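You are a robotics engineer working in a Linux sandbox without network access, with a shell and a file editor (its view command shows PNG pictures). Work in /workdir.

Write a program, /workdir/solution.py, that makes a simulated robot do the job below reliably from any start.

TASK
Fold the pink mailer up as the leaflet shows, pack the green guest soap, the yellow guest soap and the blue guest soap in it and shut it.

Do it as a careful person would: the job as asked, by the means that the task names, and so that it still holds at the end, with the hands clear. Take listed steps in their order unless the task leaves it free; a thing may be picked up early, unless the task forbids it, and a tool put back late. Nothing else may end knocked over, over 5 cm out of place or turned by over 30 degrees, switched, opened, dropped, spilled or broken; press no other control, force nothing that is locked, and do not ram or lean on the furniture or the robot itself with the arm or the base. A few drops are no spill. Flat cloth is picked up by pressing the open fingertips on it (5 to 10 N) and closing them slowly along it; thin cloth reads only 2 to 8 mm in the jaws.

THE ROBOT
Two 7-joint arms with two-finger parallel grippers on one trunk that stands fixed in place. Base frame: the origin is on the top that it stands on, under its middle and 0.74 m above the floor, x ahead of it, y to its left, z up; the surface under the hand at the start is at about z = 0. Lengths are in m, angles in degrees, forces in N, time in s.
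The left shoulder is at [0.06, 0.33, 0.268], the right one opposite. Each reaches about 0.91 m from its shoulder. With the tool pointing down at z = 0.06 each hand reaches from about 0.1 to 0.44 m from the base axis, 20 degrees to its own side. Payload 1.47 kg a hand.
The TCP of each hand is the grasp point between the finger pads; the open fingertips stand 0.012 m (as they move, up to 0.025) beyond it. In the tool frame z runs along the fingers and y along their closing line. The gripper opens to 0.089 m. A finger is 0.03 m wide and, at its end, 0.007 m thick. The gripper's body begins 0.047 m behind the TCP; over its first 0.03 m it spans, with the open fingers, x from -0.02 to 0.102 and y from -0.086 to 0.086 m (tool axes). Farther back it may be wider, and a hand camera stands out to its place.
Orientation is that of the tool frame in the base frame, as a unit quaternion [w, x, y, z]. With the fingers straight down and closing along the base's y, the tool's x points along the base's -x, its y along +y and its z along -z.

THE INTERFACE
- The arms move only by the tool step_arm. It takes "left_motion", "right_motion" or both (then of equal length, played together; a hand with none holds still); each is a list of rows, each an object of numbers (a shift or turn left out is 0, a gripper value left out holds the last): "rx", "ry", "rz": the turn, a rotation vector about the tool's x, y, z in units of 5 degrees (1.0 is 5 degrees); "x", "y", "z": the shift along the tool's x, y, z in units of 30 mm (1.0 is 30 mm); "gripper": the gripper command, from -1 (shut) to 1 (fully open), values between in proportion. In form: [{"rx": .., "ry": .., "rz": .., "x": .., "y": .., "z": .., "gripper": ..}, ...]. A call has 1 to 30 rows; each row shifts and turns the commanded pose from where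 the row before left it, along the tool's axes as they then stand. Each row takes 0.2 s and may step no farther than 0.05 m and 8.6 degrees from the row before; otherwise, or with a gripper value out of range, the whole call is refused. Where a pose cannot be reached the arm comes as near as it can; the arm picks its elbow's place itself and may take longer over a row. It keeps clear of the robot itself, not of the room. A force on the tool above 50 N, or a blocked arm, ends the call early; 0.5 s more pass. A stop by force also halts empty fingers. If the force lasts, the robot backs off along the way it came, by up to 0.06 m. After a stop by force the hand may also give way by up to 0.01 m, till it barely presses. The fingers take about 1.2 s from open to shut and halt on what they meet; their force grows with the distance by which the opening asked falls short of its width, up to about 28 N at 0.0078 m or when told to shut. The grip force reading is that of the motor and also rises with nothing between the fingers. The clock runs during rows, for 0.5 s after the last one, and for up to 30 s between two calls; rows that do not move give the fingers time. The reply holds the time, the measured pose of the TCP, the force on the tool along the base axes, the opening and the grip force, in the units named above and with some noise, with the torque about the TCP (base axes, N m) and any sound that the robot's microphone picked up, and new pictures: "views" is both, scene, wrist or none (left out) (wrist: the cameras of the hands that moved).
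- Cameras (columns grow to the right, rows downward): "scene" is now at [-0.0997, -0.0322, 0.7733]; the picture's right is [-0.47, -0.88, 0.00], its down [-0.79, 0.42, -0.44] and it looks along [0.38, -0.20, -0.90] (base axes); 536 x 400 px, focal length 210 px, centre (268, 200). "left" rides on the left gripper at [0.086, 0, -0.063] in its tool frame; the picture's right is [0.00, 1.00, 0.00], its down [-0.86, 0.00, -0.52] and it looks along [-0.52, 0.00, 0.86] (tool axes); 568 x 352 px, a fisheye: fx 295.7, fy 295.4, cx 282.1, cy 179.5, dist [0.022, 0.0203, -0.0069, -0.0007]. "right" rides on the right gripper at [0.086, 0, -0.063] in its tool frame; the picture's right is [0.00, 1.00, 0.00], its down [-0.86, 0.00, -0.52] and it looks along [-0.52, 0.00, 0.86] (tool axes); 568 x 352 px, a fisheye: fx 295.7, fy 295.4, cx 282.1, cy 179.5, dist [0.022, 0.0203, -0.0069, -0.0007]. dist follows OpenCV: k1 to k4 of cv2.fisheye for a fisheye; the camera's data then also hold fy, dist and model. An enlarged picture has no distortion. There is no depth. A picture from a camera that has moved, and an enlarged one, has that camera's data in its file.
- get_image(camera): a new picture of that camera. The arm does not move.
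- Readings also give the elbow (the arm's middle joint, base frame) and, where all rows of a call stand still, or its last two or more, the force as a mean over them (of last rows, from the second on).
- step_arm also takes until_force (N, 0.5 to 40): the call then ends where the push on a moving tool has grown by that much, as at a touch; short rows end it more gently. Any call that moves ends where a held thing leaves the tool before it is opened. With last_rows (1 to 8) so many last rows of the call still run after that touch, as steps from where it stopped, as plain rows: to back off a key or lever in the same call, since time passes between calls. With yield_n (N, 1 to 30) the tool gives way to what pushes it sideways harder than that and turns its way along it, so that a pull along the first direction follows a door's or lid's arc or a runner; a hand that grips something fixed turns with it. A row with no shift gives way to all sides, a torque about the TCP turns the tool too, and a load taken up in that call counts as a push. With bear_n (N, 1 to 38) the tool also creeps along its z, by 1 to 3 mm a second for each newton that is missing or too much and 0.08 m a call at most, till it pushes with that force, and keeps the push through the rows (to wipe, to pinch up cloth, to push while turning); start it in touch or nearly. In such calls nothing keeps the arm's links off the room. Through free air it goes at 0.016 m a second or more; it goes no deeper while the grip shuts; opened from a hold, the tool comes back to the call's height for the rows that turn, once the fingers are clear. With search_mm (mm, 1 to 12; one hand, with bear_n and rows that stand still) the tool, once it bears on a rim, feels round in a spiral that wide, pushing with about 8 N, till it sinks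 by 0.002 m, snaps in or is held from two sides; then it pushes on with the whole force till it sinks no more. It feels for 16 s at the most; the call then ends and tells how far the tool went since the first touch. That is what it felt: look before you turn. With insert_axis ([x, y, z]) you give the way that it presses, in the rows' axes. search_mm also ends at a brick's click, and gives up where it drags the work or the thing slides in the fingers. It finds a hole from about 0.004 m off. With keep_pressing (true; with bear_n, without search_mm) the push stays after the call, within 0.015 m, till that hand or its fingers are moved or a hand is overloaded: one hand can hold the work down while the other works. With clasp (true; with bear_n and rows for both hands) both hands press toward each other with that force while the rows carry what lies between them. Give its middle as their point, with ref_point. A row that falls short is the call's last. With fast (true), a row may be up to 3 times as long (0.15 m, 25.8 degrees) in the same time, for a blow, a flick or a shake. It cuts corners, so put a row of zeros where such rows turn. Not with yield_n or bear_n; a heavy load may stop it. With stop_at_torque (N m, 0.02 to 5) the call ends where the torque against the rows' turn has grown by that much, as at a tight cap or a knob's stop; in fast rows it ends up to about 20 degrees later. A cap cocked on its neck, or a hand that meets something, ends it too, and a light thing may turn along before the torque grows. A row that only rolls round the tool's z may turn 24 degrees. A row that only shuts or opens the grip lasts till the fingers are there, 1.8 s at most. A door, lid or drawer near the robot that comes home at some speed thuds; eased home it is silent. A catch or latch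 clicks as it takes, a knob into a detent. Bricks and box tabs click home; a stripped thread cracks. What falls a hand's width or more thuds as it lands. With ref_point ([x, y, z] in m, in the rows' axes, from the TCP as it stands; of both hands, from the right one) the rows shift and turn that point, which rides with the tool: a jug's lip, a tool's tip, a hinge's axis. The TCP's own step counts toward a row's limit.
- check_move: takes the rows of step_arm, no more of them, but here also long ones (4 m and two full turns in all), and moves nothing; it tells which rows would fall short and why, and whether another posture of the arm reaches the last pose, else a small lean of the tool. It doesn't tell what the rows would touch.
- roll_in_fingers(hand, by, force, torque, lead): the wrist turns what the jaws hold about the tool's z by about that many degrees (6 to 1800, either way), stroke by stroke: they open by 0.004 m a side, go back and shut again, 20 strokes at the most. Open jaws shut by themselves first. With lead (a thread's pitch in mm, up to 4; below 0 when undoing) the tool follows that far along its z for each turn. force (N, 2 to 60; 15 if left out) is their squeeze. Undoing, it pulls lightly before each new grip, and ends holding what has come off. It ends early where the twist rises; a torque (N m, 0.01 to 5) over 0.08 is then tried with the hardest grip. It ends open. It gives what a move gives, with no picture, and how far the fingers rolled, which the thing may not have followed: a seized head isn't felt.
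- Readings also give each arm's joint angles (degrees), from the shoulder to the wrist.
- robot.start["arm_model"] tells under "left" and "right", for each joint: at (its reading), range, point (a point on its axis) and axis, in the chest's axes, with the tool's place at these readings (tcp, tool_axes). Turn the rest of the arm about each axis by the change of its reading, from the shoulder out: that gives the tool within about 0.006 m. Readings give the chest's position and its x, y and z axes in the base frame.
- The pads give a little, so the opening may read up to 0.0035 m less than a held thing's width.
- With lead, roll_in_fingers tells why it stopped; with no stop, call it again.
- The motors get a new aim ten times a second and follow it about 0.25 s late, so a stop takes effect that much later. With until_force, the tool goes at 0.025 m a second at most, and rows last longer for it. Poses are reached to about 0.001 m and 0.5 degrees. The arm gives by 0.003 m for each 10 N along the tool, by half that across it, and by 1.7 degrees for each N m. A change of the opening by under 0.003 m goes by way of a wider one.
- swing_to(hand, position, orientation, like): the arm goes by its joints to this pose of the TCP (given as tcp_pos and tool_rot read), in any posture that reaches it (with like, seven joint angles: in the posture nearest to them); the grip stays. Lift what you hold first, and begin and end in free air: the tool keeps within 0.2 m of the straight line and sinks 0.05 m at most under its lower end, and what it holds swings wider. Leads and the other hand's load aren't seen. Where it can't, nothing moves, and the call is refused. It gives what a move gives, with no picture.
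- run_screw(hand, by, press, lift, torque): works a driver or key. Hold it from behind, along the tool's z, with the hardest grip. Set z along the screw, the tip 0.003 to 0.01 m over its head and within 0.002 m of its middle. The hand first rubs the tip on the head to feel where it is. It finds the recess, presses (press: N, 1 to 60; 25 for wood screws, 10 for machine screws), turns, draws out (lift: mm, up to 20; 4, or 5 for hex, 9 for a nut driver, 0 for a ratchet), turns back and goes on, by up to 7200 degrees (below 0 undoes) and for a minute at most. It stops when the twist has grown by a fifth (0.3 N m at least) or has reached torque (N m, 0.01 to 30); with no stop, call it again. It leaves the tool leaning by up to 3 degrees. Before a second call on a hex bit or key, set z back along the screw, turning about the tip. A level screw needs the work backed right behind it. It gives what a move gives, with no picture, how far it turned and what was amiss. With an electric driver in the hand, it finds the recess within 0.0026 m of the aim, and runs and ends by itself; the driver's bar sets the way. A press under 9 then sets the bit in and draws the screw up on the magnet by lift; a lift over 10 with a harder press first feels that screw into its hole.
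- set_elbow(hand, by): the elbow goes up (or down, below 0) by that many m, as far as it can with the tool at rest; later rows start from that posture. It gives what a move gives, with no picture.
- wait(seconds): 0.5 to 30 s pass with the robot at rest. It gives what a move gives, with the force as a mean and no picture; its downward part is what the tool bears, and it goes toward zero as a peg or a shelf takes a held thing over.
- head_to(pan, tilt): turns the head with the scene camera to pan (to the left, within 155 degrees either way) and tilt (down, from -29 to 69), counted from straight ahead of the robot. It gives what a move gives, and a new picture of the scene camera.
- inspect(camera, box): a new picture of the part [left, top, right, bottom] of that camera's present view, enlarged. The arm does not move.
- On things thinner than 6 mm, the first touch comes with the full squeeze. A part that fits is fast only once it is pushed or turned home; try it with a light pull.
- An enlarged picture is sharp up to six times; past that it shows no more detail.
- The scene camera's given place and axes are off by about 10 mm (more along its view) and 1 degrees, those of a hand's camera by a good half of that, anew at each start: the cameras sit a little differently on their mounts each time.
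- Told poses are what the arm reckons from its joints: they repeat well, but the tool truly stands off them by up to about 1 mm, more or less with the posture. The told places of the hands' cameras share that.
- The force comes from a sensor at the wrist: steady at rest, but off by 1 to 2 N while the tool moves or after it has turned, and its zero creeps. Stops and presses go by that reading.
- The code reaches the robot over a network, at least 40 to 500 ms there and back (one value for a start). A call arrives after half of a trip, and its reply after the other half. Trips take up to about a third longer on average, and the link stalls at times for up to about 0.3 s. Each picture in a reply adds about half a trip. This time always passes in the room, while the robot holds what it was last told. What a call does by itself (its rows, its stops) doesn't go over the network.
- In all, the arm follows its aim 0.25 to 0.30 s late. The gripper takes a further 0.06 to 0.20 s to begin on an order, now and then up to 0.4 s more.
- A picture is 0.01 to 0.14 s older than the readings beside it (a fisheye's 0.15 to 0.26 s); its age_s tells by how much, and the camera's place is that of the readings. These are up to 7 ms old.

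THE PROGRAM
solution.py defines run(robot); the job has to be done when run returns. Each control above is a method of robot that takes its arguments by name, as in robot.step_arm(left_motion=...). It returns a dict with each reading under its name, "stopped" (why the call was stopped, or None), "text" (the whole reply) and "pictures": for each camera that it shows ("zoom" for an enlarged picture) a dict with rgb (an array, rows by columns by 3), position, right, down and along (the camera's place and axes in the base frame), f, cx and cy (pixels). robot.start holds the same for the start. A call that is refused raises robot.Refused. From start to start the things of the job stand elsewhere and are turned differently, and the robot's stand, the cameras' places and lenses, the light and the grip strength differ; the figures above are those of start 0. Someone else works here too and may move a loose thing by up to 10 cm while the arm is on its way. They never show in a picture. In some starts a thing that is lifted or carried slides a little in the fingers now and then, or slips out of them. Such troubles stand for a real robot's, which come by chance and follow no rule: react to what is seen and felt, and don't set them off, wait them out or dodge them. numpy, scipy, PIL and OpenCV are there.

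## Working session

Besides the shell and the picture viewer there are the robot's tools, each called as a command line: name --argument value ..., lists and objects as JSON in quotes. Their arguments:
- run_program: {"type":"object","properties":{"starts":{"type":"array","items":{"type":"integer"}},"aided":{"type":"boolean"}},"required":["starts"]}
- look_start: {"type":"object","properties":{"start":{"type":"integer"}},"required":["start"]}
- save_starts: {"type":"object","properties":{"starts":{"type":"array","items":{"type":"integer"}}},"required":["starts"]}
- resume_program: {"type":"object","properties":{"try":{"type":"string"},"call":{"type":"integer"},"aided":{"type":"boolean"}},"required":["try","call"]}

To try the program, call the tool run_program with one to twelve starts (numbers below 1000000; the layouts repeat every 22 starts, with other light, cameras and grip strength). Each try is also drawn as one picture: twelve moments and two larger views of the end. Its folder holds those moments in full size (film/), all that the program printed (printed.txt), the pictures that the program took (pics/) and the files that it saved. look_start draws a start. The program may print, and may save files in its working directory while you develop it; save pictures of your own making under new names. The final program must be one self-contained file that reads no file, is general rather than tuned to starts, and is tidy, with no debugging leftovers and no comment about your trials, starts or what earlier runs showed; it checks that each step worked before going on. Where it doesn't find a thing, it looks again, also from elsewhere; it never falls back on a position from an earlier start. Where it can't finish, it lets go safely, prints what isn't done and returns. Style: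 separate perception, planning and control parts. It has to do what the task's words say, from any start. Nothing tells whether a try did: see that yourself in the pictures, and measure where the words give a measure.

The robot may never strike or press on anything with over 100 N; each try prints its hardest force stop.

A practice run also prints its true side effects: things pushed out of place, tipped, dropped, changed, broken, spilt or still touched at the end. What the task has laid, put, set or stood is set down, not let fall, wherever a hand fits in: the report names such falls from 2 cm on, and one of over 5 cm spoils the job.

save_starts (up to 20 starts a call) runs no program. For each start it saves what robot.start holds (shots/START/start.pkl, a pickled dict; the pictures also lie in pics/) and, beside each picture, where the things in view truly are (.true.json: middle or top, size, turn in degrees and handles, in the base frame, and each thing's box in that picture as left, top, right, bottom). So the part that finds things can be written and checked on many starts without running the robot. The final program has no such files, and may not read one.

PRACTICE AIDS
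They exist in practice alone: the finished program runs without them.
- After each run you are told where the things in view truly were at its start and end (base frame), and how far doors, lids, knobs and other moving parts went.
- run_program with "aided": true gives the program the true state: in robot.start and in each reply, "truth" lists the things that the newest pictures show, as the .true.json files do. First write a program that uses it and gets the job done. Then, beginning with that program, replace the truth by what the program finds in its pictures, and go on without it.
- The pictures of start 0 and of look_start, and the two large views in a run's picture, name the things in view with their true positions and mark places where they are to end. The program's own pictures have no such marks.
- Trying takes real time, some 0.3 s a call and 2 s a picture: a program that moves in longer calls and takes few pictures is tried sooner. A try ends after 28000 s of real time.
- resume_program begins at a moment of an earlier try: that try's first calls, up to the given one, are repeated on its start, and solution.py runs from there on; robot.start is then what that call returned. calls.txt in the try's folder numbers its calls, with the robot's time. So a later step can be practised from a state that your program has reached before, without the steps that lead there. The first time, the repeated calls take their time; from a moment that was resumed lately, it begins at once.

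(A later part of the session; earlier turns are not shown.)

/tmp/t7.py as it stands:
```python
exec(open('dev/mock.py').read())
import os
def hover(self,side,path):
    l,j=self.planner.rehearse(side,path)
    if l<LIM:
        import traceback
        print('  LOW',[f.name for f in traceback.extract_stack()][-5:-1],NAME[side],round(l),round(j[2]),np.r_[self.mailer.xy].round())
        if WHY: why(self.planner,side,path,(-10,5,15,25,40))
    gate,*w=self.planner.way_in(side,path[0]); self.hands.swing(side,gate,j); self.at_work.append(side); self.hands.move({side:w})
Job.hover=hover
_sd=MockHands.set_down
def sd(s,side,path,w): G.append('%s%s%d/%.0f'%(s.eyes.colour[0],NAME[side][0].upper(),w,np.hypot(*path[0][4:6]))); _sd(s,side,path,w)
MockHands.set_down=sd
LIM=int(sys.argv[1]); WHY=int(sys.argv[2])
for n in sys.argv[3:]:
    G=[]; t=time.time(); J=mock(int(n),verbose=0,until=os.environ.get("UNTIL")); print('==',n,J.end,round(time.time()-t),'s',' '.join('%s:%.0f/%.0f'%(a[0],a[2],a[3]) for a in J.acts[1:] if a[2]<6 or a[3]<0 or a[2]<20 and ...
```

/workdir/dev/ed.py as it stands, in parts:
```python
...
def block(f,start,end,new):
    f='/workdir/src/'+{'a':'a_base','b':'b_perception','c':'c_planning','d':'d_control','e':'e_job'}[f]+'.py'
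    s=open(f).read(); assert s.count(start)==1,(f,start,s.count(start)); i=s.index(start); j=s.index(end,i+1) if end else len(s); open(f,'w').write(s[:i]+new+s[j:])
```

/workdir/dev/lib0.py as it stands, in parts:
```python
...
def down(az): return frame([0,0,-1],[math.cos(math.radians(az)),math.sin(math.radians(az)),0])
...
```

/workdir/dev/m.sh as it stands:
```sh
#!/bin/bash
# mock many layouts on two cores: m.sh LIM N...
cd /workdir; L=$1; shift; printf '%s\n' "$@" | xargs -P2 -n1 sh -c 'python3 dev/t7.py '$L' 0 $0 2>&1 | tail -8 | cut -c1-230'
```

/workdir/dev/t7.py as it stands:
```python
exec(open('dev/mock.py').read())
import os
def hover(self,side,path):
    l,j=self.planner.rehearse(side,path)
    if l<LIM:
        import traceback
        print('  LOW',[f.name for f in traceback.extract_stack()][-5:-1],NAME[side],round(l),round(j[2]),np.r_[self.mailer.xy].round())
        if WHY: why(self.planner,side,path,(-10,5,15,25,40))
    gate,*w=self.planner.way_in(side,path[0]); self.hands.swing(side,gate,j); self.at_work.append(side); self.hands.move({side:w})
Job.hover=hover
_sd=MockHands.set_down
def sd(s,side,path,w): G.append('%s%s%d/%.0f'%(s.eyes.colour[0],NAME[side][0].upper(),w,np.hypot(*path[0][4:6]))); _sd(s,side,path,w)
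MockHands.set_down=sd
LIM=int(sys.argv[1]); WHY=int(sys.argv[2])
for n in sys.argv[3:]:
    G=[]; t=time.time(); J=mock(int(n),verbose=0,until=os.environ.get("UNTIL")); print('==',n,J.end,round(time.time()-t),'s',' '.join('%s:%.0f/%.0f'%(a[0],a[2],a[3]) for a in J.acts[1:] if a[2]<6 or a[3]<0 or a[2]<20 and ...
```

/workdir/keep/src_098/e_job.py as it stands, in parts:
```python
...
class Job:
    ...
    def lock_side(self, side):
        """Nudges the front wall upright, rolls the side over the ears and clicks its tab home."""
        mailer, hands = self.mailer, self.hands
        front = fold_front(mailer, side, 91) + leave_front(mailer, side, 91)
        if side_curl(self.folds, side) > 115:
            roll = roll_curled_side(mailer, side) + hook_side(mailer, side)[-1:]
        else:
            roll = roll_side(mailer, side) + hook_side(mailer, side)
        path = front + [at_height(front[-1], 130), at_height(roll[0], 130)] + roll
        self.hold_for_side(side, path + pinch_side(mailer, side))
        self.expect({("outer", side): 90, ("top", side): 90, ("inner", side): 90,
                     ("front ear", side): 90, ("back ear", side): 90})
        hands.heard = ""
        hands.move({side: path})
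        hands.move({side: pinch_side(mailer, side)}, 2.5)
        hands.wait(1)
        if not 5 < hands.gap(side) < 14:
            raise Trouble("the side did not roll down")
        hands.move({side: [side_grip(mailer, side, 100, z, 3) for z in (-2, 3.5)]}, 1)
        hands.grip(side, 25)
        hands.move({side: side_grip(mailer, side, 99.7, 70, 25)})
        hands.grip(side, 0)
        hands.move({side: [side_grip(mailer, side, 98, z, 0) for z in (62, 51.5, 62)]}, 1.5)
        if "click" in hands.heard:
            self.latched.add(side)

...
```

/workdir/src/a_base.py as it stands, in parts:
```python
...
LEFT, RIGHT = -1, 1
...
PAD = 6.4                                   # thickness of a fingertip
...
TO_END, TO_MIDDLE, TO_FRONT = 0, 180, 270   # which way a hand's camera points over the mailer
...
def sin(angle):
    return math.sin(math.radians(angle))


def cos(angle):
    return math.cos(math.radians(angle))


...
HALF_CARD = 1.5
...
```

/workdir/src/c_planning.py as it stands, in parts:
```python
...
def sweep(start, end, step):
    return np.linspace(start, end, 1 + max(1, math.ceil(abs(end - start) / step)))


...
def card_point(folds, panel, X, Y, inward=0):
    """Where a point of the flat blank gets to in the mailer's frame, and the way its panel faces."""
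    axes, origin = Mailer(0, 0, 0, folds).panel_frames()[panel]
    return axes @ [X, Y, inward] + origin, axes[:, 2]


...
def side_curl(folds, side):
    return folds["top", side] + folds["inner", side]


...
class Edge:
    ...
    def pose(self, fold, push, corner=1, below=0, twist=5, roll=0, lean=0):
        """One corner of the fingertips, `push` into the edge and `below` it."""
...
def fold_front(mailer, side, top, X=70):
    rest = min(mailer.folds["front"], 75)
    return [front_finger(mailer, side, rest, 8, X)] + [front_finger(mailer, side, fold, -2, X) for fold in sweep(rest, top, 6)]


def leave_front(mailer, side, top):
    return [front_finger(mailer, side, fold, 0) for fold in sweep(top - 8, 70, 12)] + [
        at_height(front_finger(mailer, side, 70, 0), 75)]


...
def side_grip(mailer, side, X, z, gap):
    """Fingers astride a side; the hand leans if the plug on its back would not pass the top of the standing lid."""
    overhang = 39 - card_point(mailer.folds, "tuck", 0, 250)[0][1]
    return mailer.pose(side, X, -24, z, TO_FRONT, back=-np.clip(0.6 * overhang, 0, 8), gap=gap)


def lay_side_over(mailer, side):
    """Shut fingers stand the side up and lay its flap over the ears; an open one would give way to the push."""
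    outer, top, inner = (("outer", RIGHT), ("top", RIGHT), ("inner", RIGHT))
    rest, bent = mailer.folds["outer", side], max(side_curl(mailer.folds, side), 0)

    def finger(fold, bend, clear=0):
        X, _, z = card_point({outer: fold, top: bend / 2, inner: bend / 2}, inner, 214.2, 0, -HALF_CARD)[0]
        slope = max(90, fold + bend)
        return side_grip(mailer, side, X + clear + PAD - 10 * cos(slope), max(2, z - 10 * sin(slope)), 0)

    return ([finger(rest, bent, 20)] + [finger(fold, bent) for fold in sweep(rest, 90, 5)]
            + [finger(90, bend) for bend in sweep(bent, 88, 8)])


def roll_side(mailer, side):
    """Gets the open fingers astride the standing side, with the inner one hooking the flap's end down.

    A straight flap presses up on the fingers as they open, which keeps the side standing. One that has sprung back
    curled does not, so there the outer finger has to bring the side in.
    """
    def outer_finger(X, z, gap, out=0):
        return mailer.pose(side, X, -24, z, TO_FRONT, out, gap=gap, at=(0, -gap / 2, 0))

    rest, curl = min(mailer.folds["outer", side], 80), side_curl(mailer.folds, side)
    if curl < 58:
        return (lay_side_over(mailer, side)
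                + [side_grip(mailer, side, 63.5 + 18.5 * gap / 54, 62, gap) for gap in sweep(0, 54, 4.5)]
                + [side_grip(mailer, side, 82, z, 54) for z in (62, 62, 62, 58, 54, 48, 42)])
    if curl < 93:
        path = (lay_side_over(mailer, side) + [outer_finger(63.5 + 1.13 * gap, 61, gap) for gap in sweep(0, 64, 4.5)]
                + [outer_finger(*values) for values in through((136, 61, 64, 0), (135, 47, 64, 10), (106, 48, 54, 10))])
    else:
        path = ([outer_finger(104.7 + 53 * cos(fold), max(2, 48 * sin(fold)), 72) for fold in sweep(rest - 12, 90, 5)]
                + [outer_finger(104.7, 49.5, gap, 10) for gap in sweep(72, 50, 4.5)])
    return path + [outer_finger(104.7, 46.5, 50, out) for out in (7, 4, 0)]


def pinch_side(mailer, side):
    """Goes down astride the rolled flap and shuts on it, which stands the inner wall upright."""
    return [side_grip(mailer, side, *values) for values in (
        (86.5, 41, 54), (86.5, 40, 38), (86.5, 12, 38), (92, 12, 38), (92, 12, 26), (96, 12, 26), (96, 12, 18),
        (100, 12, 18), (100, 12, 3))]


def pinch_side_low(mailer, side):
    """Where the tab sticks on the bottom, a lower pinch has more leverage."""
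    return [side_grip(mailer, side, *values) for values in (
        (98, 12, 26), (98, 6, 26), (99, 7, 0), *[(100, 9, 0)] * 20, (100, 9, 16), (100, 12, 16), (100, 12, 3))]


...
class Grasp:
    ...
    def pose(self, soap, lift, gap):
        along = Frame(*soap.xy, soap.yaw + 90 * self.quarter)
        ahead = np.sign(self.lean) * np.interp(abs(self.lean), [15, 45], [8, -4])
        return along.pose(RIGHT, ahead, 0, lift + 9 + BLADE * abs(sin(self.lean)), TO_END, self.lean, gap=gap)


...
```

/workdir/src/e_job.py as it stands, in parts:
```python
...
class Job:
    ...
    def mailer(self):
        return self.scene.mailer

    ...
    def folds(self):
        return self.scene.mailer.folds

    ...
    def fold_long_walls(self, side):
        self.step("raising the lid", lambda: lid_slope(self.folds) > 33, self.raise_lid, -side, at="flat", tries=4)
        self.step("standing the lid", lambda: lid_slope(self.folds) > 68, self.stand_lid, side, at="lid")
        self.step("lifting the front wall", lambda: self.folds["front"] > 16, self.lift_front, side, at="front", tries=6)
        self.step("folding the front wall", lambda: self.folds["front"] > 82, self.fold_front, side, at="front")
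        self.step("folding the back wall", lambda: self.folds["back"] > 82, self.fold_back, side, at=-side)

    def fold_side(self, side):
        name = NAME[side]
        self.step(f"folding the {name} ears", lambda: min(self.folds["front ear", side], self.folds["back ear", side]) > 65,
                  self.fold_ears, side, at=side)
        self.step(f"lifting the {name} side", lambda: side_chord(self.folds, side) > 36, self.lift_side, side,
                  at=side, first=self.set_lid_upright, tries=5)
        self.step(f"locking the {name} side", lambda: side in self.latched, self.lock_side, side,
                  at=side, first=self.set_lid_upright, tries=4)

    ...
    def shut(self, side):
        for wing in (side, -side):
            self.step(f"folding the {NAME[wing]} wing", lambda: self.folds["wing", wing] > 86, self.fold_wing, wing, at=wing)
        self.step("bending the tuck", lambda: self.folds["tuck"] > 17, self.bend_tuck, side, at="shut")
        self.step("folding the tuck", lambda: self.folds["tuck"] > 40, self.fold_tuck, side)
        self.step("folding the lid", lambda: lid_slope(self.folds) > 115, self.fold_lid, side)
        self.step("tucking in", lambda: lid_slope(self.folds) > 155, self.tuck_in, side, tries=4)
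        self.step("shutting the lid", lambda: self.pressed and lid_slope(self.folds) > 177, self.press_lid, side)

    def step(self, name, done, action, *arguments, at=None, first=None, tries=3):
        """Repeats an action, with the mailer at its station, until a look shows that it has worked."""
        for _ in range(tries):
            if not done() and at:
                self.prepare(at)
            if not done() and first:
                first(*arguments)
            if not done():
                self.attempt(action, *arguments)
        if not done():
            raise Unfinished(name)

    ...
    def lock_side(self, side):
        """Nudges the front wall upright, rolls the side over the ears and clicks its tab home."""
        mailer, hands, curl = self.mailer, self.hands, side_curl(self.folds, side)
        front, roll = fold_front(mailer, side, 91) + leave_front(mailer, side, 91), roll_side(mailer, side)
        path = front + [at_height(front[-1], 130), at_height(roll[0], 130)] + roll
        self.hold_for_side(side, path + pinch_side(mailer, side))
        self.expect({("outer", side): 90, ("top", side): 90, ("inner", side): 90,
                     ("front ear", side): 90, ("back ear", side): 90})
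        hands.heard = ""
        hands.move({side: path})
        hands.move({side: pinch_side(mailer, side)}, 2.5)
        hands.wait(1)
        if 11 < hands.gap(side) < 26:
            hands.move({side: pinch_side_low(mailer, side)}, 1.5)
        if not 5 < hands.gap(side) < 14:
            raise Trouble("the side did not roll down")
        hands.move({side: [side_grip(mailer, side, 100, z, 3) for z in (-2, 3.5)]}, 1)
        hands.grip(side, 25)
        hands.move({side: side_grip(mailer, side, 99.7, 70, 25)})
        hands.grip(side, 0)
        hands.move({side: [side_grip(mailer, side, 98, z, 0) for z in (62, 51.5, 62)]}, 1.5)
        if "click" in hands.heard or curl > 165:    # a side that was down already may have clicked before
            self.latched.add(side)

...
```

```bash
cd /workdir && python3 - <<'EOF'
import sys; sys.path.insert(0,'dev'); from ed import *
block('c','def lay_side_over','def pinch_side(','''def roll_side(mailer, side):
    """Shut fingers roll the side flap over the ears and open on top of it; the inner one hooks its end down.

    An open finger gives way to a push on its back, so the fingers stay shut for as long as they push sideways.
    """
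    outer, top, inner = (("outer", RIGHT), ("top", RIGHT), ("inner", RIGHT))
    rest, bent = mailer.folds["outer", side], max(side_curl(mailer.folds, side), 0)

    def finger(fold, bend, clear=0):
        X, _, z = card_point({outer: fold, top: bend / 2, inner: bend / 2}, inner, 214.2, 0, -HALF_CARD)[0]
        slope = max(90, fold + bend)
        return side_grip(mailer, side, X + clear + PAD - 10 * cos(slope), max(2, z - 10 * sin(slope)), 0)

    return ([finger(rest, bent, 20)] + [finger(fold, bent) for fold in sweep(rest, 90, 5)]
            + [finger(90, bend) for bend in sweep(bent, 88, 8)]
            + [side_grip(mailer, side, 63.5 + 18.5 * gap / 54, 62, gap) for gap in sweep(0, 54, 4.5)]
            + [side_grip(mailer, side, 82, z, 54) for z in (62, 62, 62, 58, 54, 48, 42)])


def roll_curled_side(mailer, side):
    """A flap that has sprung back curled is stood up by the outer finger, and the inner one steps over its end."""
    def fingers(fold, gap=72, out=0):
        return mailer.pose(side, 104.7 + 53 * cos(fold), -24, max(2, 48 * sin(fold)), TO_FRONT, out,
                           gap=gap, at=(0, -gap / 2, 0))

    return ([fingers(fold) for fold in sweep(min(mailer.folds["outer", side], 80) - 18, 90, 5)]
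            + [fingers(90, gap, 10) for gap in sweep(72, 50, 4.5)] + [fingers(90, 50)])


''')
sub('e','''        front, roll = fold_front(mailer, side, 91) + leave_front(mailer, side, 91), roll_side(mailer, side)
''','''        front = fold_front(mailer, side, 91) + leave_front(mailer, side, 91)
        roll = (roll_curled_side if curl > 80 else roll_side)(mailer, side)
''')
sub('e','at=None, first=None, tries=3)','at=None, first=None, tries=4)')
sub('e',', at="flat", tries=4)',', at="flat")')
sub('e','''first=self.set_lid_upright, tries=4)''','''first=self.set_lid_upright)''')
sub('e','self.tuck_in, side, tries=4)','self.tuck_in, side)')
EOF
cat src/b_perception.py
```

```text
# ======================================================================================================
# Perception: from pictures to the mailer, the soaps and the free table
# ======================================================================================================

def ramp(values, zero, one):
    return np.clip((values - zero) / (one - zero), 0, 1)


def lookup(image, pixels):
    """The image's values at any array of (column, row) places; zero outside it."""
    return ndimage.map_coordinates(image, [pixels[..., 1], pixels[..., 0]], order=1)


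class View:
    """One picture with its camera, and maps of its colours; hues count from that of the green mat."""

    def __init__(self, camera, picture):
        self.camera = camera
        self.told_place = np.array(picture["position"]) * 1000
        self.told_axes = np.array([picture["right"], picture["down"], picture["along"]])
        self.told_focal = np.array([picture["f"], picture.get("fy", picture["f"])])
        self.centre = np.array([picture["cx"], picture["cy"]]) - 0.5
        self.fisheye = picture["dist"] if picture.get("model") == "fisheye" else None
        self.correct(np.zeros(7))

        red, green, blue = np.moveaxis(cv2.GaussianBlur(np.float32(picture["rgb"]), (0, 0), 0.7) + 4, 2, 0)
        warm, cold = np.log(red / green), np.log(blue / green)
        greenish = (warm < -0.15) & (green > 30)
        mat_hue = (np.median(warm[greenish]), np.median(cold[greenish])) if greenish.mean() > 0.02 else (-0.38, -0.06)
        warm, cold, light = warm - mat_hue[0], cold - mat_hue[1], (red + green + blue) / 3
        lit, bright = ramp(light, 20, 32), ramp(light, 40, 60)
        self.mat = lit * ramp(warm, 0.24, 0.14) * ramp(abs(cold), 0.15, 0.09)
        self.pink = lit * ramp(warm, 0.54, 0.66) * ramp(cold, -0.12, -0.03)
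        self.paper = bright * ramp(abs(warm - 0.43), 0.18, 0.11) * ramp(abs(cold + 0.07), 0.16, 0.09)
        self.wrapper = {
            "green": bright * ramp(cold, -0.07, -0.15) * ramp(abs(warm - 0.2), 0.2, 0.12),
            "yellow": bright * ramp(cold, -0.17, -0.3) * ramp(warm, 0.26, 0.36),
            "blue": bright * ramp(cold, 0.03, 0.1) * ramp(abs(warm - 0.22), 0.2, 0.12)}
        self.card = 1.3 * self.pink - 0.7 * self.mat - 0.3 * ramp(light, 35, 60)
        self.telling = np.ones_like(self.card)
        self.redness = red * math.exp(-mat_hue[0] - 0.42) + 0.5 * blue * math.exp(-mat_hue[1]) - 1.5 * green

    def correct(self, error):
        """Takes in how the camera sits off its told place (3), is turned (3) and magnifies (1, per cent)."""
        self.place = self.told_place + error[:3] @ self.told_axes
        self.axes = turn(error[3:6]) @ self.told_axes
        self.focal = self.told_focal * (1 + error[6] / 100)

    def projection(self):
        return np.array([[self.focal[0], 0, self.centre[0]], [0, self.focal[1], self.centre[1]], [0, 0, 1]]) @ self.axes

    def discount(self, earlier, blank):
        """Sets aside what was pink and no part of the blank in an earlier view from here, as the leaflet's drawings."""
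        beside = cv2.dilate(silhouette(earlier, blank.panel_frames()), np.ones((11, 11))) == 0
        decoys = cv2.dilate(np.float32(beside & (earlier.pink > 0.5)), np.ones((3, 3)))
        self.telling = 1 - cv2.warpPerspective(decoys, self.projection() @ np.linalg.inv(earlier.projection()),
                                               self.card.shape[::-1])
        self.card = np.minimum(self.card, self.telling)

    def pixels(self, points):
        seen = (points - self.place) @ self.axes.T
        if self.fisheye is None:
            scale = 1 / np.maximum(seen[..., 2], 1)
        else:
            radius = np.hypot(seen[..., 0], seen[..., 1]) + 1e-9
            angle = np.minimum(np.arctan2(radius, seen[..., 2]), 1.5)
            scale = angle * np.polyval([*self.fisheye[::-1], 1], angle ** 2) / radius
        return self.centre + self.focal * seen[..., :2] * scale[..., None]


def outline_marks(outline, spacing=8):
    """Evenly spaced points on an outline, and each again a little way along it."""
    marks = []
    for a, b in zip(outline, np.roll(outline, -1, 0)):
        length = np.linalg.norm(b - a)
        count = int(length / spacing)
        marks += [[a + (b - a) * ((k + 0.5) / count + step / length) for step in (0, 1)] for k in range(count)]
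    return np.array(marks)


MARKS = {name: outline_marks(panel[3]) for name, panel in PANELS.items()}


def outlines(frames):
    return [PANELS[name][3] @ axes[:, :2].T + origin for name, (axes, origin) in frames.items()]


def silhouette(view, frames):
    corners = outlines(frames)
    pixels = np.int32(view.pixels(np.vstack(corners)) * 16)
    mask = np.zeros(view.pink.shape, np.uint8)
    for polygon in np.split(pixels, np.cumsum(list(map(len, corners)))[:-1]):
        cv2.fillPoly(mask, [polygon], 1, shift=4)
    return mask


def overlap(views, mailer):
    """How well the mailer's silhouette covers pink and nothing else."""
    frames = mailer.panel_frames()
    masks = [silhouette(view, frames) for view in views]
    return sum(cv2.mean(view.card, mask)[0] * cv2.countNonZero(mask) for view, mask in zip(views, masks))


def is_recognised(views, mailer):
    """Whether the silhouette covers much pink, and hardly any of the mat."""
    masks = [silhouette(view, mailer.panel_frames()) > 0 for view in views]
    pink, mat = np.hstack([[(view.pink * view.telling)[mask], view.mat[mask]] for view, mask in zip(views, masks)])
    return len(pink) > 2000 and pink.mean() > 0.35 and mat.mean() < 0.06


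def climb(score, values, steps, rounds):
    """Pattern search for the values that score best, halving the steps each round."""
    values, best = np.array(values, float), score(values)
    for scale in 0.5 ** np.arange(rounds):
        moved = True
        while moved:
            moved = False
            for step in np.vstack([np.diag(steps), -np.diag(steps)]) * scale:
                while (trial := score(values + step)) > best:
                    values, best, moved = values + step, trial, True
    return best, values


class Contour:
    """Where a view shows the edges of the mailer's silhouette, looked for within `reach` pixels."""

    def __init__(self, view, mailer, reach):
        self.view, frames = view, mailer.panel_frames()
        marks = self._marks(frames, 0)
        along = marks[:, 1] - marks[:, 0]
        normals = along[:, ::-1] * [1, -1] / (np.linalg.norm(along, axis=1, keepdims=True) + 1e-9)

        def across(image, offsets):
            return lookup(image, marks[:, None, 0] + normals[:, None] * np.asarray(offsets)[..., None])

        covered = across(np.float32(silhouette(view, frames)), [-5, -2.5, 2.5, 5])
        before, behind = covered[:, :2].max(1), covered[:, 2:].max(1)
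        normals[behind > before] *= -1
        self.faces = np.sign(((self._marks(frames, 1) - marks)[:, 0] * normals).sum(1))[:, None, None]
        offsets = np.arange(-reach - 2, reach + 2.1, 0.5)
        fall = across(view.redness, offsets - 1) - across(view.redness, offsets + 1)
        border = across(view.pink, offsets - 2.5) * (1 - across(view.pink, offsets + 2.5)) > 0.5
        border &= across(view.telling, offsets - 1) * across(view.telling, offsets + 4) > 0.5
        peak = np.argmax(fall * border * (1 - 0.5 * (offsets / (reach + 2)) ** 2), 1)
        top = fall[np.arange(len(peak)), peak][:, None]
        weights = np.maximum(fall - top / 2, 0) * (abs(offsets - offsets[peak][:, None]) <= 2) + 1e-9
        found = (weights * offsets).sum(1) / weights.sum(1)
        self.kept = (np.minimum(before, behind) < 0.1) & border[np.arange(len(peak)), peak] & (top[:, 0] > 3)
        self.normals, self.found = normals[self.kept], (marks[:, 0] + normals * found[:, None])[self.kept]

    def _marks(self, frames, faces):
        """The pixels of the marks on the card's inner (1) or outer (-1) face."""
        points = np.vstack([MARKS[name] @ axes[:, :2].T + origin for name, (axes, origin) in frames.items()])
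        inward = np.repeat([axes[:, 2] for axes, _ in frames.values()], list(map(len, MARKS.values())), 0)
        return self.view.pixels(points + HALF_CARD * faces * inward[:, None])

    def misses(self, frames):
        return ((self._marks(frames, self.faces)[self.kept, 0] - self.found) * self.normals).sum(1)


def fit_contours(views, build, values, spreads, reaches):
    """Fits the values, from which `build` makes a mailer, to the contours; `spreads` say how far each may be off."""
    prior = values = np.array(values, float)
    for reach in reaches:
        mailer = build(values)
        contours = [Contour(view, mailer, reach) for view in views]

        def misses(trial):
            frames = build(trial).panel_frames()
            return np.concatenate([contour.misses(frames) for contour in contours])

        start = misses(values)
        slopes = np.transpose([misses(values + step) - start for step in np.diag(spreads) / 100]) * 100
        change = np.zeros(len(values))
        for _ in range(5):
            weights = 1 / (1 + ((start + slopes @ change) / (0.25 * reach)) ** 2)
            change = np.linalg.solve(slopes.T * weights @ slopes + 2 * np.eye(len(values)),
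                                     -slopes.T @ (weights * start) - 2 * (values - prior) / spreads)
        values = values + change * spreads
    return values


def find_flat_blank(views):
    """The flat blank's rough place, with no hint."""
    def blank(values):
        return Mailer(*(values[:2] - spin(values[2]) @ [0, 55]), values[2])

    tries = [climb(lambda values: overlap(views, blank(values)), [150, 0, yaw], [48, 48, 16], 4)
             for yaw in range(0, 360, 45)]
    return blank(max(tries, key=lambda one: one[0])[1])


def place_mailer(views, mailer):
    """The score and the mailer, folded as it is, at the place nearby that matches best."""
    score, place = climb(lambda values: overlap(views, Mailer(*values, mailer.folds)),
                         [*mailer.xy, mailer.yaw], [24, 24, 8], 4)
    return score, Mailer(*place, mailer.folds)


def search_mailer(views, shapes, spots):
    """The mailer's rough place: near where one of its possible shapes lies, or at any of the spots."""
    guesses = [shape.moved(place) for shape in shapes for place in shapes]
    elsewhere = [Mailer(*spot, shapes[0].yaw, shapes[0].folds) for spot in spots]
    starts = [max(group, key=lambda guess: overlap(views, guess)) for group in (guesses, elsewhere)]
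    return max((place_mailer(views, start) for start in starts), key=lambda found: found[0])[1]


def read_folds(views, before, expected):
    """The mailer's exact place and folds after an action that may or may not have come to what was expected."""
    loose = [name for name in PANELS if expected.folds[name] != before.folds[name] or name == "lid"]

    def score(mailer):
        surprises = {name: min(abs(fold - expected.folds[name]), abs(fold - before.folds[name]) + 15)
                     for name, fold in mailer.folds.items()}
        return overlap(views, mailer) - sum(3 * by + 200 * (name not in loose) for name, by in surprises.items() if by)

    def scan(mailer, names):
        for name in names:
            folds = [mailer.folds[name], expected.folds[name], before.folds[name], *range(-6, 121, 12)]
            for step in (6, 3, 1.5, 0):
                mailer = max((mailer.folded({name: fold}) for fold in folds), key=score)
                folds = mailer.folds[name] + np.array([0, -step, step])
        return place_mailer(views, mailer)[1]

    def build(values):
        return Mailer(*values[:3], zip(creased, values[3:]))

    shapes = [before.folded({name: np.interp(part, [0, 1], [before.folds[name], expected.folds[name]]) for name in loose})
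              for part in (1, 0, 0.3, 0.6)]
    mailer = scan(max((scan(shape, loose) for shape in shapes), key=score), list(PANELS)[1:])
    creased = [name for name in PANELS if abs(mailer.folds[name]) > 3.5 or name == "lid"]
    sure = [name not in (*loose, "front", "back") and mailer.folds[name] == before.folds[name] for name in creased]
    return build(fit_contours(views, build, [*mailer.xy, mailer.yaw, *map(mailer.folds.get, creased)],
                              np.array([8, 8, 3, *np.where(sure, 1.5, 6)]), (5, 3, 3)))


def calibrate(views, blank):
    """Finds each camera's mounting error from views of the flat blank from several sides."""
    cameras = sorted({view.camera for view in views})

    def errors(values):
        return dict(zip(cameras, np.reshape(values[3:], (-1, 7))))

    def build(values):
        for view in views:
            view.correct(errors(values)[view.camera])
        return Mailer(*values[:3])

    spreads = [[12, 12, 20, 1.2, 1.2, 1.2, 0.5] if camera == "scene" else [7, 7, 10, 0.7, 0.7, 0.7, 0.5]
               for camera in cameras]
    values = fit_contours(views, build, [*blank.xy, blank.yaw] + [0] * 7 * len(cameras),
                          np.concatenate([[50, 50, 20], *spreads]), (16, 12, 8, 5, 3, 3))
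    return errors(values), build(values)


def find_soap(views, colour, spots):
    """The soap of that colour near one of the spots, by its two coloured ends and the paper band between them."""
    length, width, height = SOAP_SIZE
    top = np.array([[(x, y, height) for x in xs for y in np.linspace(-20, 20, 7)]
                    for xs in ((-32, -26, -20, -15), (15, 20, 26, 32), (-9, -3, 3, 9))])
    rim = outline_marks(np.array([(1, 1), (1, -1), (-1, -1), (-1, 1)]) * [length / 2 + 3, width / 2 + 3])[:, 0]
    around = np.array([[(*mark, z) for mark in rim] for z in (0, height)])
    best = (0.45, None)
    for view in views:
        wrapper = view.wrapper[colour]
        either = np.minimum(wrapper + view.paper, 1)

        def score(values):
            on, off = (view.pixels(Frame(*values).placed(points)) for points in (top, around))
            parts = [*lookup(wrapper, on[:2]).mean(1), lookup(view.paper, on[2]).mean()]
            return (min(parts) + np.mean(parts) + lookup(either, on).mean()) / 3 - lookup(either, off).min(0).mean() / 2

        pixels = view.pixels(np.column_stack([spots, np.full(len(spots), height)]))
        blur = 12 * view.focal[0] / view.place[2]
        likely = lookup(cv2.GaussianBlur(wrapper, (0, 0), blur) * cv2.GaussianBlur(view.paper, (0, 0), blur), pixels)
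        for _ in range(4):
            if likely.max() < 0.05:
                break
            spot = spots[likely.argmax()]
            likely[np.linalg.norm(spots - spot, axis=1) < 50] = 0
            for start in sorted(([*spot, yaw] for yaw in range(0, 180, 15)), key=score)[-4:]:
                value, found = climb(score, start, [4, 4, 8], 4)
                if value > best[0]:
                    best = value, Frame(*found)
    return best[1]


class Table:
    """A map of the table from above: how far the mat reaches, and where other things stand on it."""

    CELL, CORNER, SHAPE = 4, np.array([-400, -1000]), (280, 500)
    CELLS = CORNER + CELL * np.moveaxis(np.indices(SHAPE), 0, -1)

    def __init__(self, views, blank):
        points = np.dstack([self.CELLS, np.zeros(self.SHAPE)])
        green = np.any([ndimage.binary_opening(lookup(view.mat, view.pixels(points)) > 0.5) for view in views], 0)
        covered = np.linalg.norm(self.CELLS - blank.xy, axis=2) < 300
        covered[covered] = blank.distance(points[covered]) < 8
        self.bare = green | covered
        patches = ndimage.label(ndimage.binary_opening(self.bare, iterations=2))[0]
        mat = green & (patches == 1 + np.argmax(np.bincount(patches.ravel())[1:]))      # the blank may overhang
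        outline = cv2.boxPoints(cv2.minAreaRect(np.float32(self.CELLS[mat])))
        self.low, self.high = np.sort(outline, 0)[1:3]
        self.inset = -outline_distance(self.CELLS.reshape(-1, 2), outline).reshape(self.SHAPE)
        self.mark_things([])

    def mark_things(self, soaps):
        """Whatever hides the mat and is not known is a thing; a deep one may rise like the leaning leaflet."""
        things = ~self.bare & (self.inset > 25)
        for place, radius in [(post, 100) for post in POSTS] + [(soap.xy, 60) for soap in soaps]:
            things &= np.linalg.norm(self.CELLS - place, axis=2) > radius
        things = ndimage.binary_opening(things, np.ones((4, 4)))
        outside, nearest = ndimage.distance_transform_edt(~things, self.CELL, return_indices=True)
        self.to_thing = outside - ndimage.distance_transform_edt(things, self.CELL)
        depth = ndimage.distance_transform_edt(things, (self.CELL, 1000))
        self.height = np.clip(2 * ndimage.maximum_filter(depth, (1, 15)), 65, 280)[tuple(nearest)]

    def at(self, layer, points):
        cells = (np.asarray(points)[..., :2] - self.CORNER) / self.CELL
        return ndimage.map_coordinates(layer, cells.reshape(-1, 2).T, order=1, mode="nearest").reshape(cells.shape[:-1])

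    def spares_edge(self, path):
        """Whether fingertips on that path never catch on the table's far edge; leaning outward, they ride up on it."""
        inset = self.at(self.inset, path)
        least, (outward, sideways) = np.minimum.accumulate(inset), np.array(path)[:, 4:6].T
        return ((least > 0) | (inset < np.maximum(least, -42) + 1) | (outward > 0.5 * abs(sideways) + 0.1)).all()

    def free_spots(self, spacing):
        every = np.s_[::spacing // self.CELL, ::spacing // self.CELL]
        return self.CELLS[every][np.minimum(self.inset, self.to_thing)[every] > 20]

    def free_ahead(self, y, half_width):
        """The x at which the first thing stands in a lane straight ahead."""
        x = self.CELLS[..., 0]
        return x[(self.to_thing < 0) & (x > 250) & (abs(self.CELLS[..., 1] - y) <= half_width)].min(initial=1000) - 2


class Scene:
    """All that is known of the things: the table's map, the mailer and the soaps by colour."""

    def __init__(self, table, mailer):
        self.table, self.mailer, self.soaps = table, mailer, {}

    def room_around(self, points, berth=0):
        """How near each point comes to the mast, the arms' bases and the strange things on the table."""
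        x, y, z = np.moveaxis(points, -1, 0)
        mast, base = np.hypot(x, y), np.hypot(x - POSTS[1, 0], abs(y) - POSTS[1, 1])
        table = self.table
        return np.min([mast - 18, np.maximum(mast - 51, z - 80),
                       np.max([abs(x - 30) - 55, abs(y) - 25, abs(z - 90) - 12], 0),
                       base - 66 - berth, np.maximum(base - 115, abs(z - 270) - 80),
                       np.maximum(table.at(table.to_thing, points), (z - table.at(table.height, points)) / 2)], 0)

    def to_soaps(self, points, but=None):
        others = [soap_distance(soap, points) for colour, soap in self.soaps.items() if colour != but]
        return np.min(others + [np.full(points.shape[:-1], 1000)], 0)


class Eyes:
    """Takes the pictures and keeps the scene up to date."""

    def __init__(self, call):
        self.call, self.errors, self.scene = call, {}, None
        self.overview, self.backdrops = None, []

    def _view(self, camera, picture):
        view = View(camera, picture)
        view.correct(self.errors.get(camera, np.zeros(7)))
        for earlier, blank in self.backdrops:
            if np.linalg.norm(view.place - earlier.place) < 5:
                view.discount(earlier, blank)
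        return view

    def picture(self, camera):
        return self._view(camera, self.call("get_image", camera=camera)["pictures"][camera])

    def turn_head(self):
        self.overview = self._view("scene", self.call("head_to", pan=0, tilt=69)["pictures"]["scene"])

    def close_up(self, *mailers):
        """The part of the scene camera's view where the mailer may be, enlarged."""
        corners = self.overview.pixels(np.vstack([part for mailer in mailers for part in outlines(mailer.panel_frames())]))
        size = np.array(self.overview.pink.shape[::-1]) - 1
        half = size / 2 * min(1, ((np.ptp(corners, axis=0) + 0.22 * self.overview.focal) / size).max())
        middle = np.clip((corners.min(0) + corners.max(0)) / 2, half, size - half)
        box = np.int32([middle - half, middle + half]).ravel().tolist()
        return self._view("scene", self.call("inspect", camera="scene", box=box)["pictures"]["zoom"])

    def all_views(self):
        return [self.picture(camera) for camera in (*NAME.values(), "scene")]

    def survey(self, views):
        """From several rounds of views: the cameras' errors, the blank, the soaps and the table's map."""
        blank = find_flat_blank(views[-3:])
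        sharp = [view for view in views if view.camera != "scene"] + [self.close_up(blank)]
        self.errors, blank = calibrate(sharp, blank)
        for view in views:
            view.correct(self.errors[view.camera])
        self.scene, self.backdrops = Scene(Table(views, blank), blank), [(view, blank) for view in views[-3:]]
        self.find_soaps(sharp)
        self.scene.table.mark_things(self.scene.soaps.values())

    def find_soaps(self, views):
        """Looks for every soap all over the mat."""
        table = self.scene.table
        for colour in SOAPS:
            soap = find_soap(views, colour, table.CELLS[table.inset > 8])
            if soap and table.at(table.inset, soap.xy) > 8:
                self.scene.soaps[colour] = soap

    def look(self, expected):
        """Finds the mailer and the soaps anew; tells whether the mailer was recognised."""
        views, shapes = self.all_views(), (expected, self.scene.mailer)
        place = search_mailer(views, shapes, self.scene.table.free_spots(64))
        expected, before = (shape.moved(place) for shape in shapes)
        sharp = views[:2] + [self.close_up(before, expected)]
        found = read_folds(sharp, before, expected)
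        self.find_soaps(sharp)
        if is_recognised(sharp, found):
            self.scene.mailer = found
        return self.scene.mailer is found

    def confirm(self, camera):
        """A last glance before a hand lands: the mailer must still be where it was."""
        views, mailer = [self.picture(camera)], self.scene.mailer
        score, found = place_mailer(views, mailer)
        if found.off(mailer) > 12 and overlap(views, mailer) < 0.9 * score:
            raise Trouble("the mailer is no longer where it was")

    def confirm_soap(self, camera, colour):
        """The soap as seen from right above it."""
        soap = self.scene.soaps.pop(colour)
        found = find_soap([self.picture(camera)], colour, soap.xy + block_points((-11, 11), (-11, 11)))
        if found:
            found.yaw = soap.yaw + wrap(2 * (found.yaw - soap.yaw)) / 2
            self.scene.soaps[colour] = found
        if not found or found.off(soap, 35) > 16:
            raise Trouble(f"the {colour} soap is no longer where it was")
        return found
```

```bash
cd /workdir && cat src/*.py > solution.py && python3 -c "import ast;ast.parse(open('solution.py').read())" && cp -r src keep/src_106 && timeout 500 dev/m.sh -5 1 3 2>&1 | tail -5
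```

```text
== 1 done 56 s  clasps 2 gL45/0 yL70/38 yL45/15 bR45/15 bR45/15 gL45/15 yL45/15 slowest 11
== 3 done 95 s  clasps 5 gR45/30 yL70/15 yL45/15 bL70/15 bL45/15 gR45/15 slowest 63
```

run_program --starts '[44,45,46,47,48,49,50,51,52,53,54,55]'

```text
start 44: the program ran to its end; ended at 2037 s after 857 calls; force stops 0; side effects: none; picture: runs/106_start44/film.png
truly, at the start (base frame, m): pink mailer middle [0.106, -0.16, 0.002], turned -77.0 degrees; green guest soap middle [0.14, 0.206, 0.01], turned 92.0 degrees; pink mailer inside top [0.11, -0.159, 0.003], turned -77.0 degrees; yellow guest soap middle [0.283, 0.079, 0.01], turned 18.0 degrees; blue guest soap middle [0.158, -0.508, 0.01], turned 170.0 degrees; mailer leaflet middle [0.506, -0.253, 0.133], turned -82.0 degrees; pink mailer tuck flap middle [0.328, -0.11, 0.002], turned to -0.0 degrees (shut 90.0, open 0.0); pink mailer lid middle [0.257, -0.126, 0.002], turned to -0.0 degrees (shut 90.0, open 0.0); pink mailer left lid wing middle [0.233, -0.018, 0.002], turned to 0.0 degrees (shut 90.0, open 0.0); pink mailer right lid wing middle [0.282, -0.234, 0.002], turned to 0.0 degrees (shut 90.0, open 0.0); coffee soap bar middle [0.378, 0.23, 0.029], turned -92.0 degrees; pink mailer back wall middle [0.182, -0.143, 0.002], turned to -0.0 degrees (shut 90.0, open 0.0); pink mailer left back ear middle [0.154, -0.024, 0.002], turned to 0.0 degrees (shut 90.0, open 0.0); pink mailer right back ear middle [0.207, -0.262, 0.002], turned to 0.0 degrees (shut 90.0, open 0.0); pink mailer left outer wall middle [0.078, -0.033, 0.002], turned to -0.0 degrees (shut 90.0, open 0.0); pink mailer right inner wall middle [0.147, -0.344, 0.002], turned to 0.0 degrees (shut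 90.0, open 0.0)
truly, at the end (base frame, m): pink mailer middle [0.287, -0.146, 0.002], turned -90.0 degrees; pink mailer right wall top middle [0.288, -0.246, 0.055], turned to 86.3 degrees (shut 90.0, open 0.0); pink mailer lid middle [0.287, -0.146, 0.053], turned to 90.8 degrees (shut 90.0, open 0.0); pink mailer right lid wing middle [0.288, -0.236, 0.034], turned to 96.0 degrees (shut 90.0, open 0.0); pink mailer right inner wall middle [0.288, -0.242, 0.029], turned to 92.9 degrees (shut 90.0, open 0.0); pink mailer right outer wall middle [0.288, -0.249, 0.028], turned to 89.5 degrees (shut 90.0, open 0.0); coffee soap bar middle [0.378, 0.23, 0.029], turned -92.0 degrees; mailer leaflet middle [0.506, -0.253, 0.133], turned -82.0 degrees; pink mailer back wall middle [0.338, -0.145, 0.028], turned to 91.4 degrees (shut 90.0, open 0.0); pink mailer tuck flap middle [0.238, -0.146, 0.027], turned to 88.7 degrees (shut 90.0, open 0.0); pink mailer front wall middle [0.235, -0.146, 0.028], turned to 89.0 degrees (shut 90.0, open 0.0); pink mailer left wall top middle [0.286, -0.046, 0.055], turned to 86.3 degrees (shut 90.0, open 0.0); pink mailer left lid wing middle [0.287, -0.055, 0.034], turned to 95.0 degrees (shut 90.0, open 0.0); pink mailer left inner wall middle [0.286, -0.049, 0.029], turned to 92.9 degrees (shut 90.0, open 0.0); pink mailer left outer wall middle [0.286, -0.042, 0.028], turned to 89.5 degrees (shut 90.0, open 0.0); pink mailer left front ear middle [0.257, -0.046, 0.027], turned to 89.7 degrees (shut 90.0, open 0.0)
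truly, parts that move: pink mailer tuck flap turns from 90 (shut) to 0 (open) degrees: -0 at the start, -0.4 to 115.7 on the way, 88.7 at the end; pink mailer lid turns from 90 (shut) to 0 (open) degrees: -0 at the start, -0 to 90.9 on the way, 90.8 at the end; pink mailer left lid wing turns from 90 (shut) to 0 (open) degrees: 0 at the start, 0 to 163.5 on the way, 95 at the end; pink mailer right lid wing turns from 90 (shut) to 0 (open) degrees: 0 at the start, 0 to 164.1 on the way, 96 at the end; pink mailer back wall turns from 90 (shut) to 0 (open) degrees: -0 at the start, -0 to 146 on the way, 91.4 at the end; pink mailer left back ear turns from 90 (shut) to 0 (open) degrees: 0 at the start, -23.2 to 165.7 on the way, 89.4 at the end; pink mailer right back ear turns from 90 (shut) to 0 (open) degrees: 0 at the start, -10.6 to 169.6 on the way, 89.8 at the end; pink mailer left outer wall turns from 90 (shut) to 0 (open) degrees: -0 at the start, -0 to 90.5 on the way, 89.5 at the end
pack next: the fingers did not close on the soap
The mailer is folded, packed and shut.

start 45: the program ran to its end; ended at 2083 s after 888 calls; force stops 0; side effects: none; picture: runs/106_start45/film.png
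truly, at the start (base frame, m): pink mailer middle [0.142, -0.131, 0.002], turned -84.0 degrees; green guest soap middle [0.297, 0.123, 0.01], turned 48.0 degrees; pink mailer inside top [0.146, -0.131, 0.003], turned -84.0 degrees; yellow guest soap middle [0.017, 0.218, 0.01], turned 141.0 degrees; blue guest soap middle [0.25, -0.337, 0.01], turned -127.0 degrees; mailer leaflet middle [0.519, -0.049, 0.133], turned -94.0 degrees; pink mailer tuck flap middle [0.369, -0.109, 0.002], turned to -0.0 degrees (shut 90.0, open 0.0); pink mailer left lid wing middle [0.286, -0.006, 0.002], turned to 0.0 degrees (shut 90.0, open 0.0); pink mailer lid middle [0.296, -0.116, 0.002], turned to -0.0 degrees (shut 90.0, open 0.0); pink mailer left back ear middle [0.207, -0.002, 0.002], turned to 0.0 degrees (shut 90.0, open 0.0); pink mailer right lid wing middle [0.308, -0.227, 0.002], turned to 0.0 degrees (shut 90.0, open 0.0); pink mailer back wall middle [0.22, -0.124, 0.002], turned to -0.0 degrees (shut 90.0, open 0.0); coffee soap bar middle [0.378, 0.28, 0.029], turned -92.0 degrees; pink mailer right back ear middle [0.231, -0.246, 0.002], turned to 0.0 degrees (shut 90.0, open 0.0); pink mailer left outer wall middle [0.13, -0.002, 0.002], turned to -0.0 degrees (shut 90.0, open 0.0); pink mailer left wall top middle [0.127, 0.028, 0.002], turned to -0.0 degrees (shut 90.0, open 0.0)
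truly, at the end (base frame, m): pink mailer middle [0.286, -0.146, 0.002], turned -90.0 degrees; pink mailer right wall top middle [0.286, -0.247, 0.055], turned to 85.4 degrees (shut 90.0, open 0.0); pink mailer lid middle [0.286, -0.146, 0.052], turned to 91.1 degrees (shut 90.0, open 0.0); pink mailer right lid wing middle [0.286, -0.237, 0.033], turned to 95.5 degrees (shut 90.0, open 0.0); pink mailer right inner wall middle [0.286, -0.243, 0.029], turned to 93.8 degrees (shut 90.0, open 0.0); pink mailer right outer wall middle [0.286, -0.25, 0.028], turned to 89.5 degrees (shut 90.0, open 0.0); coffee soap bar middle [0.378, 0.28, 0.029], turned -92.0 degrees; pink mailer back wall middle [0.337, -0.146, 0.028], turned to 91.4 degrees (shut 90.0, open 0.0); pink mailer front wall middle [0.234, -0.146, 0.028], turned to 88.5 degrees (shut 90.0, open 0.0); pink mailer tuck flap middle [0.237, -0.146, 0.027], turned to 88.4 degrees (shut 90.0, open 0.0); pink mailer left wall top middle [0.286, -0.046, 0.055], turned to 87.1 degrees (shut 90.0, open 0.0); pink mailer left lid wing middle [0.286, -0.055, 0.033], turned to 91.8 degrees (shut 90.0, open 0.0); pink mailer left inner wall middle [0.286, -0.05, 0.029], turned to 92.1 degrees (shut 90.0, open 0.0); pink mailer left outer wall middle [0.286, -0.043, 0.028], turned to 89.5 degrees (shut 90.0, open 0.0); pink mailer left front ear middle [0.256, -0.046, 0.027], turned to 89.8 degrees (shut 90.0, open 0.0); mailer leaflet middle [0.519, -0.049, 0.133], turned -94.0 degrees
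truly, parts that move: pink mailer tuck flap turns from 90 (shut) to 0 (open) degrees: -0 at the start, -0.4 to 116.5 on the way, 88.4 at the end; pink mailer left lid wing turns from 90 (shut) to 0 (open) degrees: 0 at the start, 0 to 162 on the way, 91.8 at the end; pink mailer lid turns from 90 (shut) to 0 (open) degrees: -0 at the start, -0 to 91.2 on the way, 91.1 at the end; pink mailer left back ear turns from 90 (shut) to 0 (open) degrees: 0 at the start, -23 to 165.2 on the way, 89.4 at the end; pink mailer right lid wing turns from 90 (shut) to 0 (open) degrees: 0 at the start, 0 to 163 on the way, 95.5 at the end; pink mailer back wall turns from 90 (shut) to 0 (open) degrees: -0 at the start, -0 to 145.9 on the way, 91.4 at the end; pink mailer right back ear turns from 90 (shut) to 0 (open) degrees: 0 at the start, -23 to 168 on the way, 89.4 at the end; pink mailer left outer wall turns from 90 (shut) to 0 (open) degrees: -0 at the start, -0 to 90.8 on the way, 89.5 at the end
The mailer is folded, packed and shut.

start 46: the program ran to its end; ended at 2240 s after 943 calls; force stops 0; side effects: none; picture: runs/106_start46/film.png
truly, at the start (base frame, m): pink mailer middle [0.126, -0.131, 0.002], turned -96.0 degrees; green guest soap middle [0.252, 0.125, 0.01], turned -144.0 degrees; pink mailer inside top [0.13, -0.131, 0.003], turned -96.0 degrees; yellow guest soap middle [0.136, 0.158, 0.01], turned -82.0 degrees; blue guest soap middle [0.264, -0.462, 0.01], turned 91.0 degrees; mailer leaflet middle [0.496, -0.241, 0.133], turned -100.0 degrees; pink mailer tuck flap middle [0.352, -0.155, 0.002], turned to -0.0 degrees (shut 90.0, open 0.0); pink mailer left lid wing middle [0.292, -0.037, 0.002], turned to 0.0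 degrees (shut 90.0, open 0.0); coffee soap bar middle [0.378, 0.23, 0.029], turned -92.0 degrees; pink mailer lid middle [0.279, -0.147, 0.002], turned to -0.0 degrees (shut 90.0, open 0.0); pink mailer left back ear middle [0.215, -0.017, 0.002], turned to 0.0 degrees (shut 90.0, open 0.0); pink mailer right lid wing middle [0.268, -0.258, 0.002], turned to 0.0 degrees (shut 90.0, open 0.0); pink mailer back wall middle [0.203, -0.139, 0.002], turned to -0.0 degrees (shut 90.0, open 0.0)
truly, at the end (base frame, m): pink mailer middle [0.287, -0.147, 0.002], turned -91.0 degrees; pink mailer right wall top middle [0.285, -0.247, 0.055], turned to 90.0 degrees (shut 90.0, open 0.0); pink mailer lid middle [0.287, -0.147, 0.053], turned to 90.5 degrees (shut 90.0, open 0.0); pink mailer right lid wing middle [0.286, -0.237, 0.034], turned to 94.7 degrees (shut 90.0, open 0.0); pink mailer right inner wall middle [0.285, -0.243, 0.029], turned to 89.2 degrees (shut 90.0, open 0.0); pink mailer right outer wall middle [0.285, -0.25, 0.028], turned to 89.5 degrees (shut 90.0, open 0.0); mailer leaflet middle [0.496, -0.241, 0.133], turned -100.0 degrees; coffee soap bar middle [0.378, 0.23, 0.029], turned -92.0 degrees; pink mailer back wall middle [0.337, -0.147, 0.028], turned to 91.4 degrees (shut 90.0, open 0.0); pink mailer tuck flap middle [0.238, -0.146, 0.028], turned to 89.0 degrees (shut 90.0, open 0.0); pink mailer front wall middle [0.235, -0.146, 0.028], turned to 88.9 degrees (shut 90.0, open 0.0); pink mailer left wall top middle [0.288, -0.047, 0.055], turned to 86.6 degrees (shut 90.0, open 0.0); pink mailer left lid wing middle [0.288, -0.056, 0.034], turned to 94.4 degrees (shut 90.0, open 0.0); pink mailer left inner wall middle [0.288, -0.05, 0.029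], turned to 92.6 degrees (shut 90.0, open 0.0); pink mailer left outer wall middle [0.288, -0.043, 0.028], turned to 89.5 degrees (shut 90.0, open 0.0); pink mailer left front ear middle [0.258, -0.046, 0.027], turned to 89.9 degrees (shut 90.0, open 0.0)
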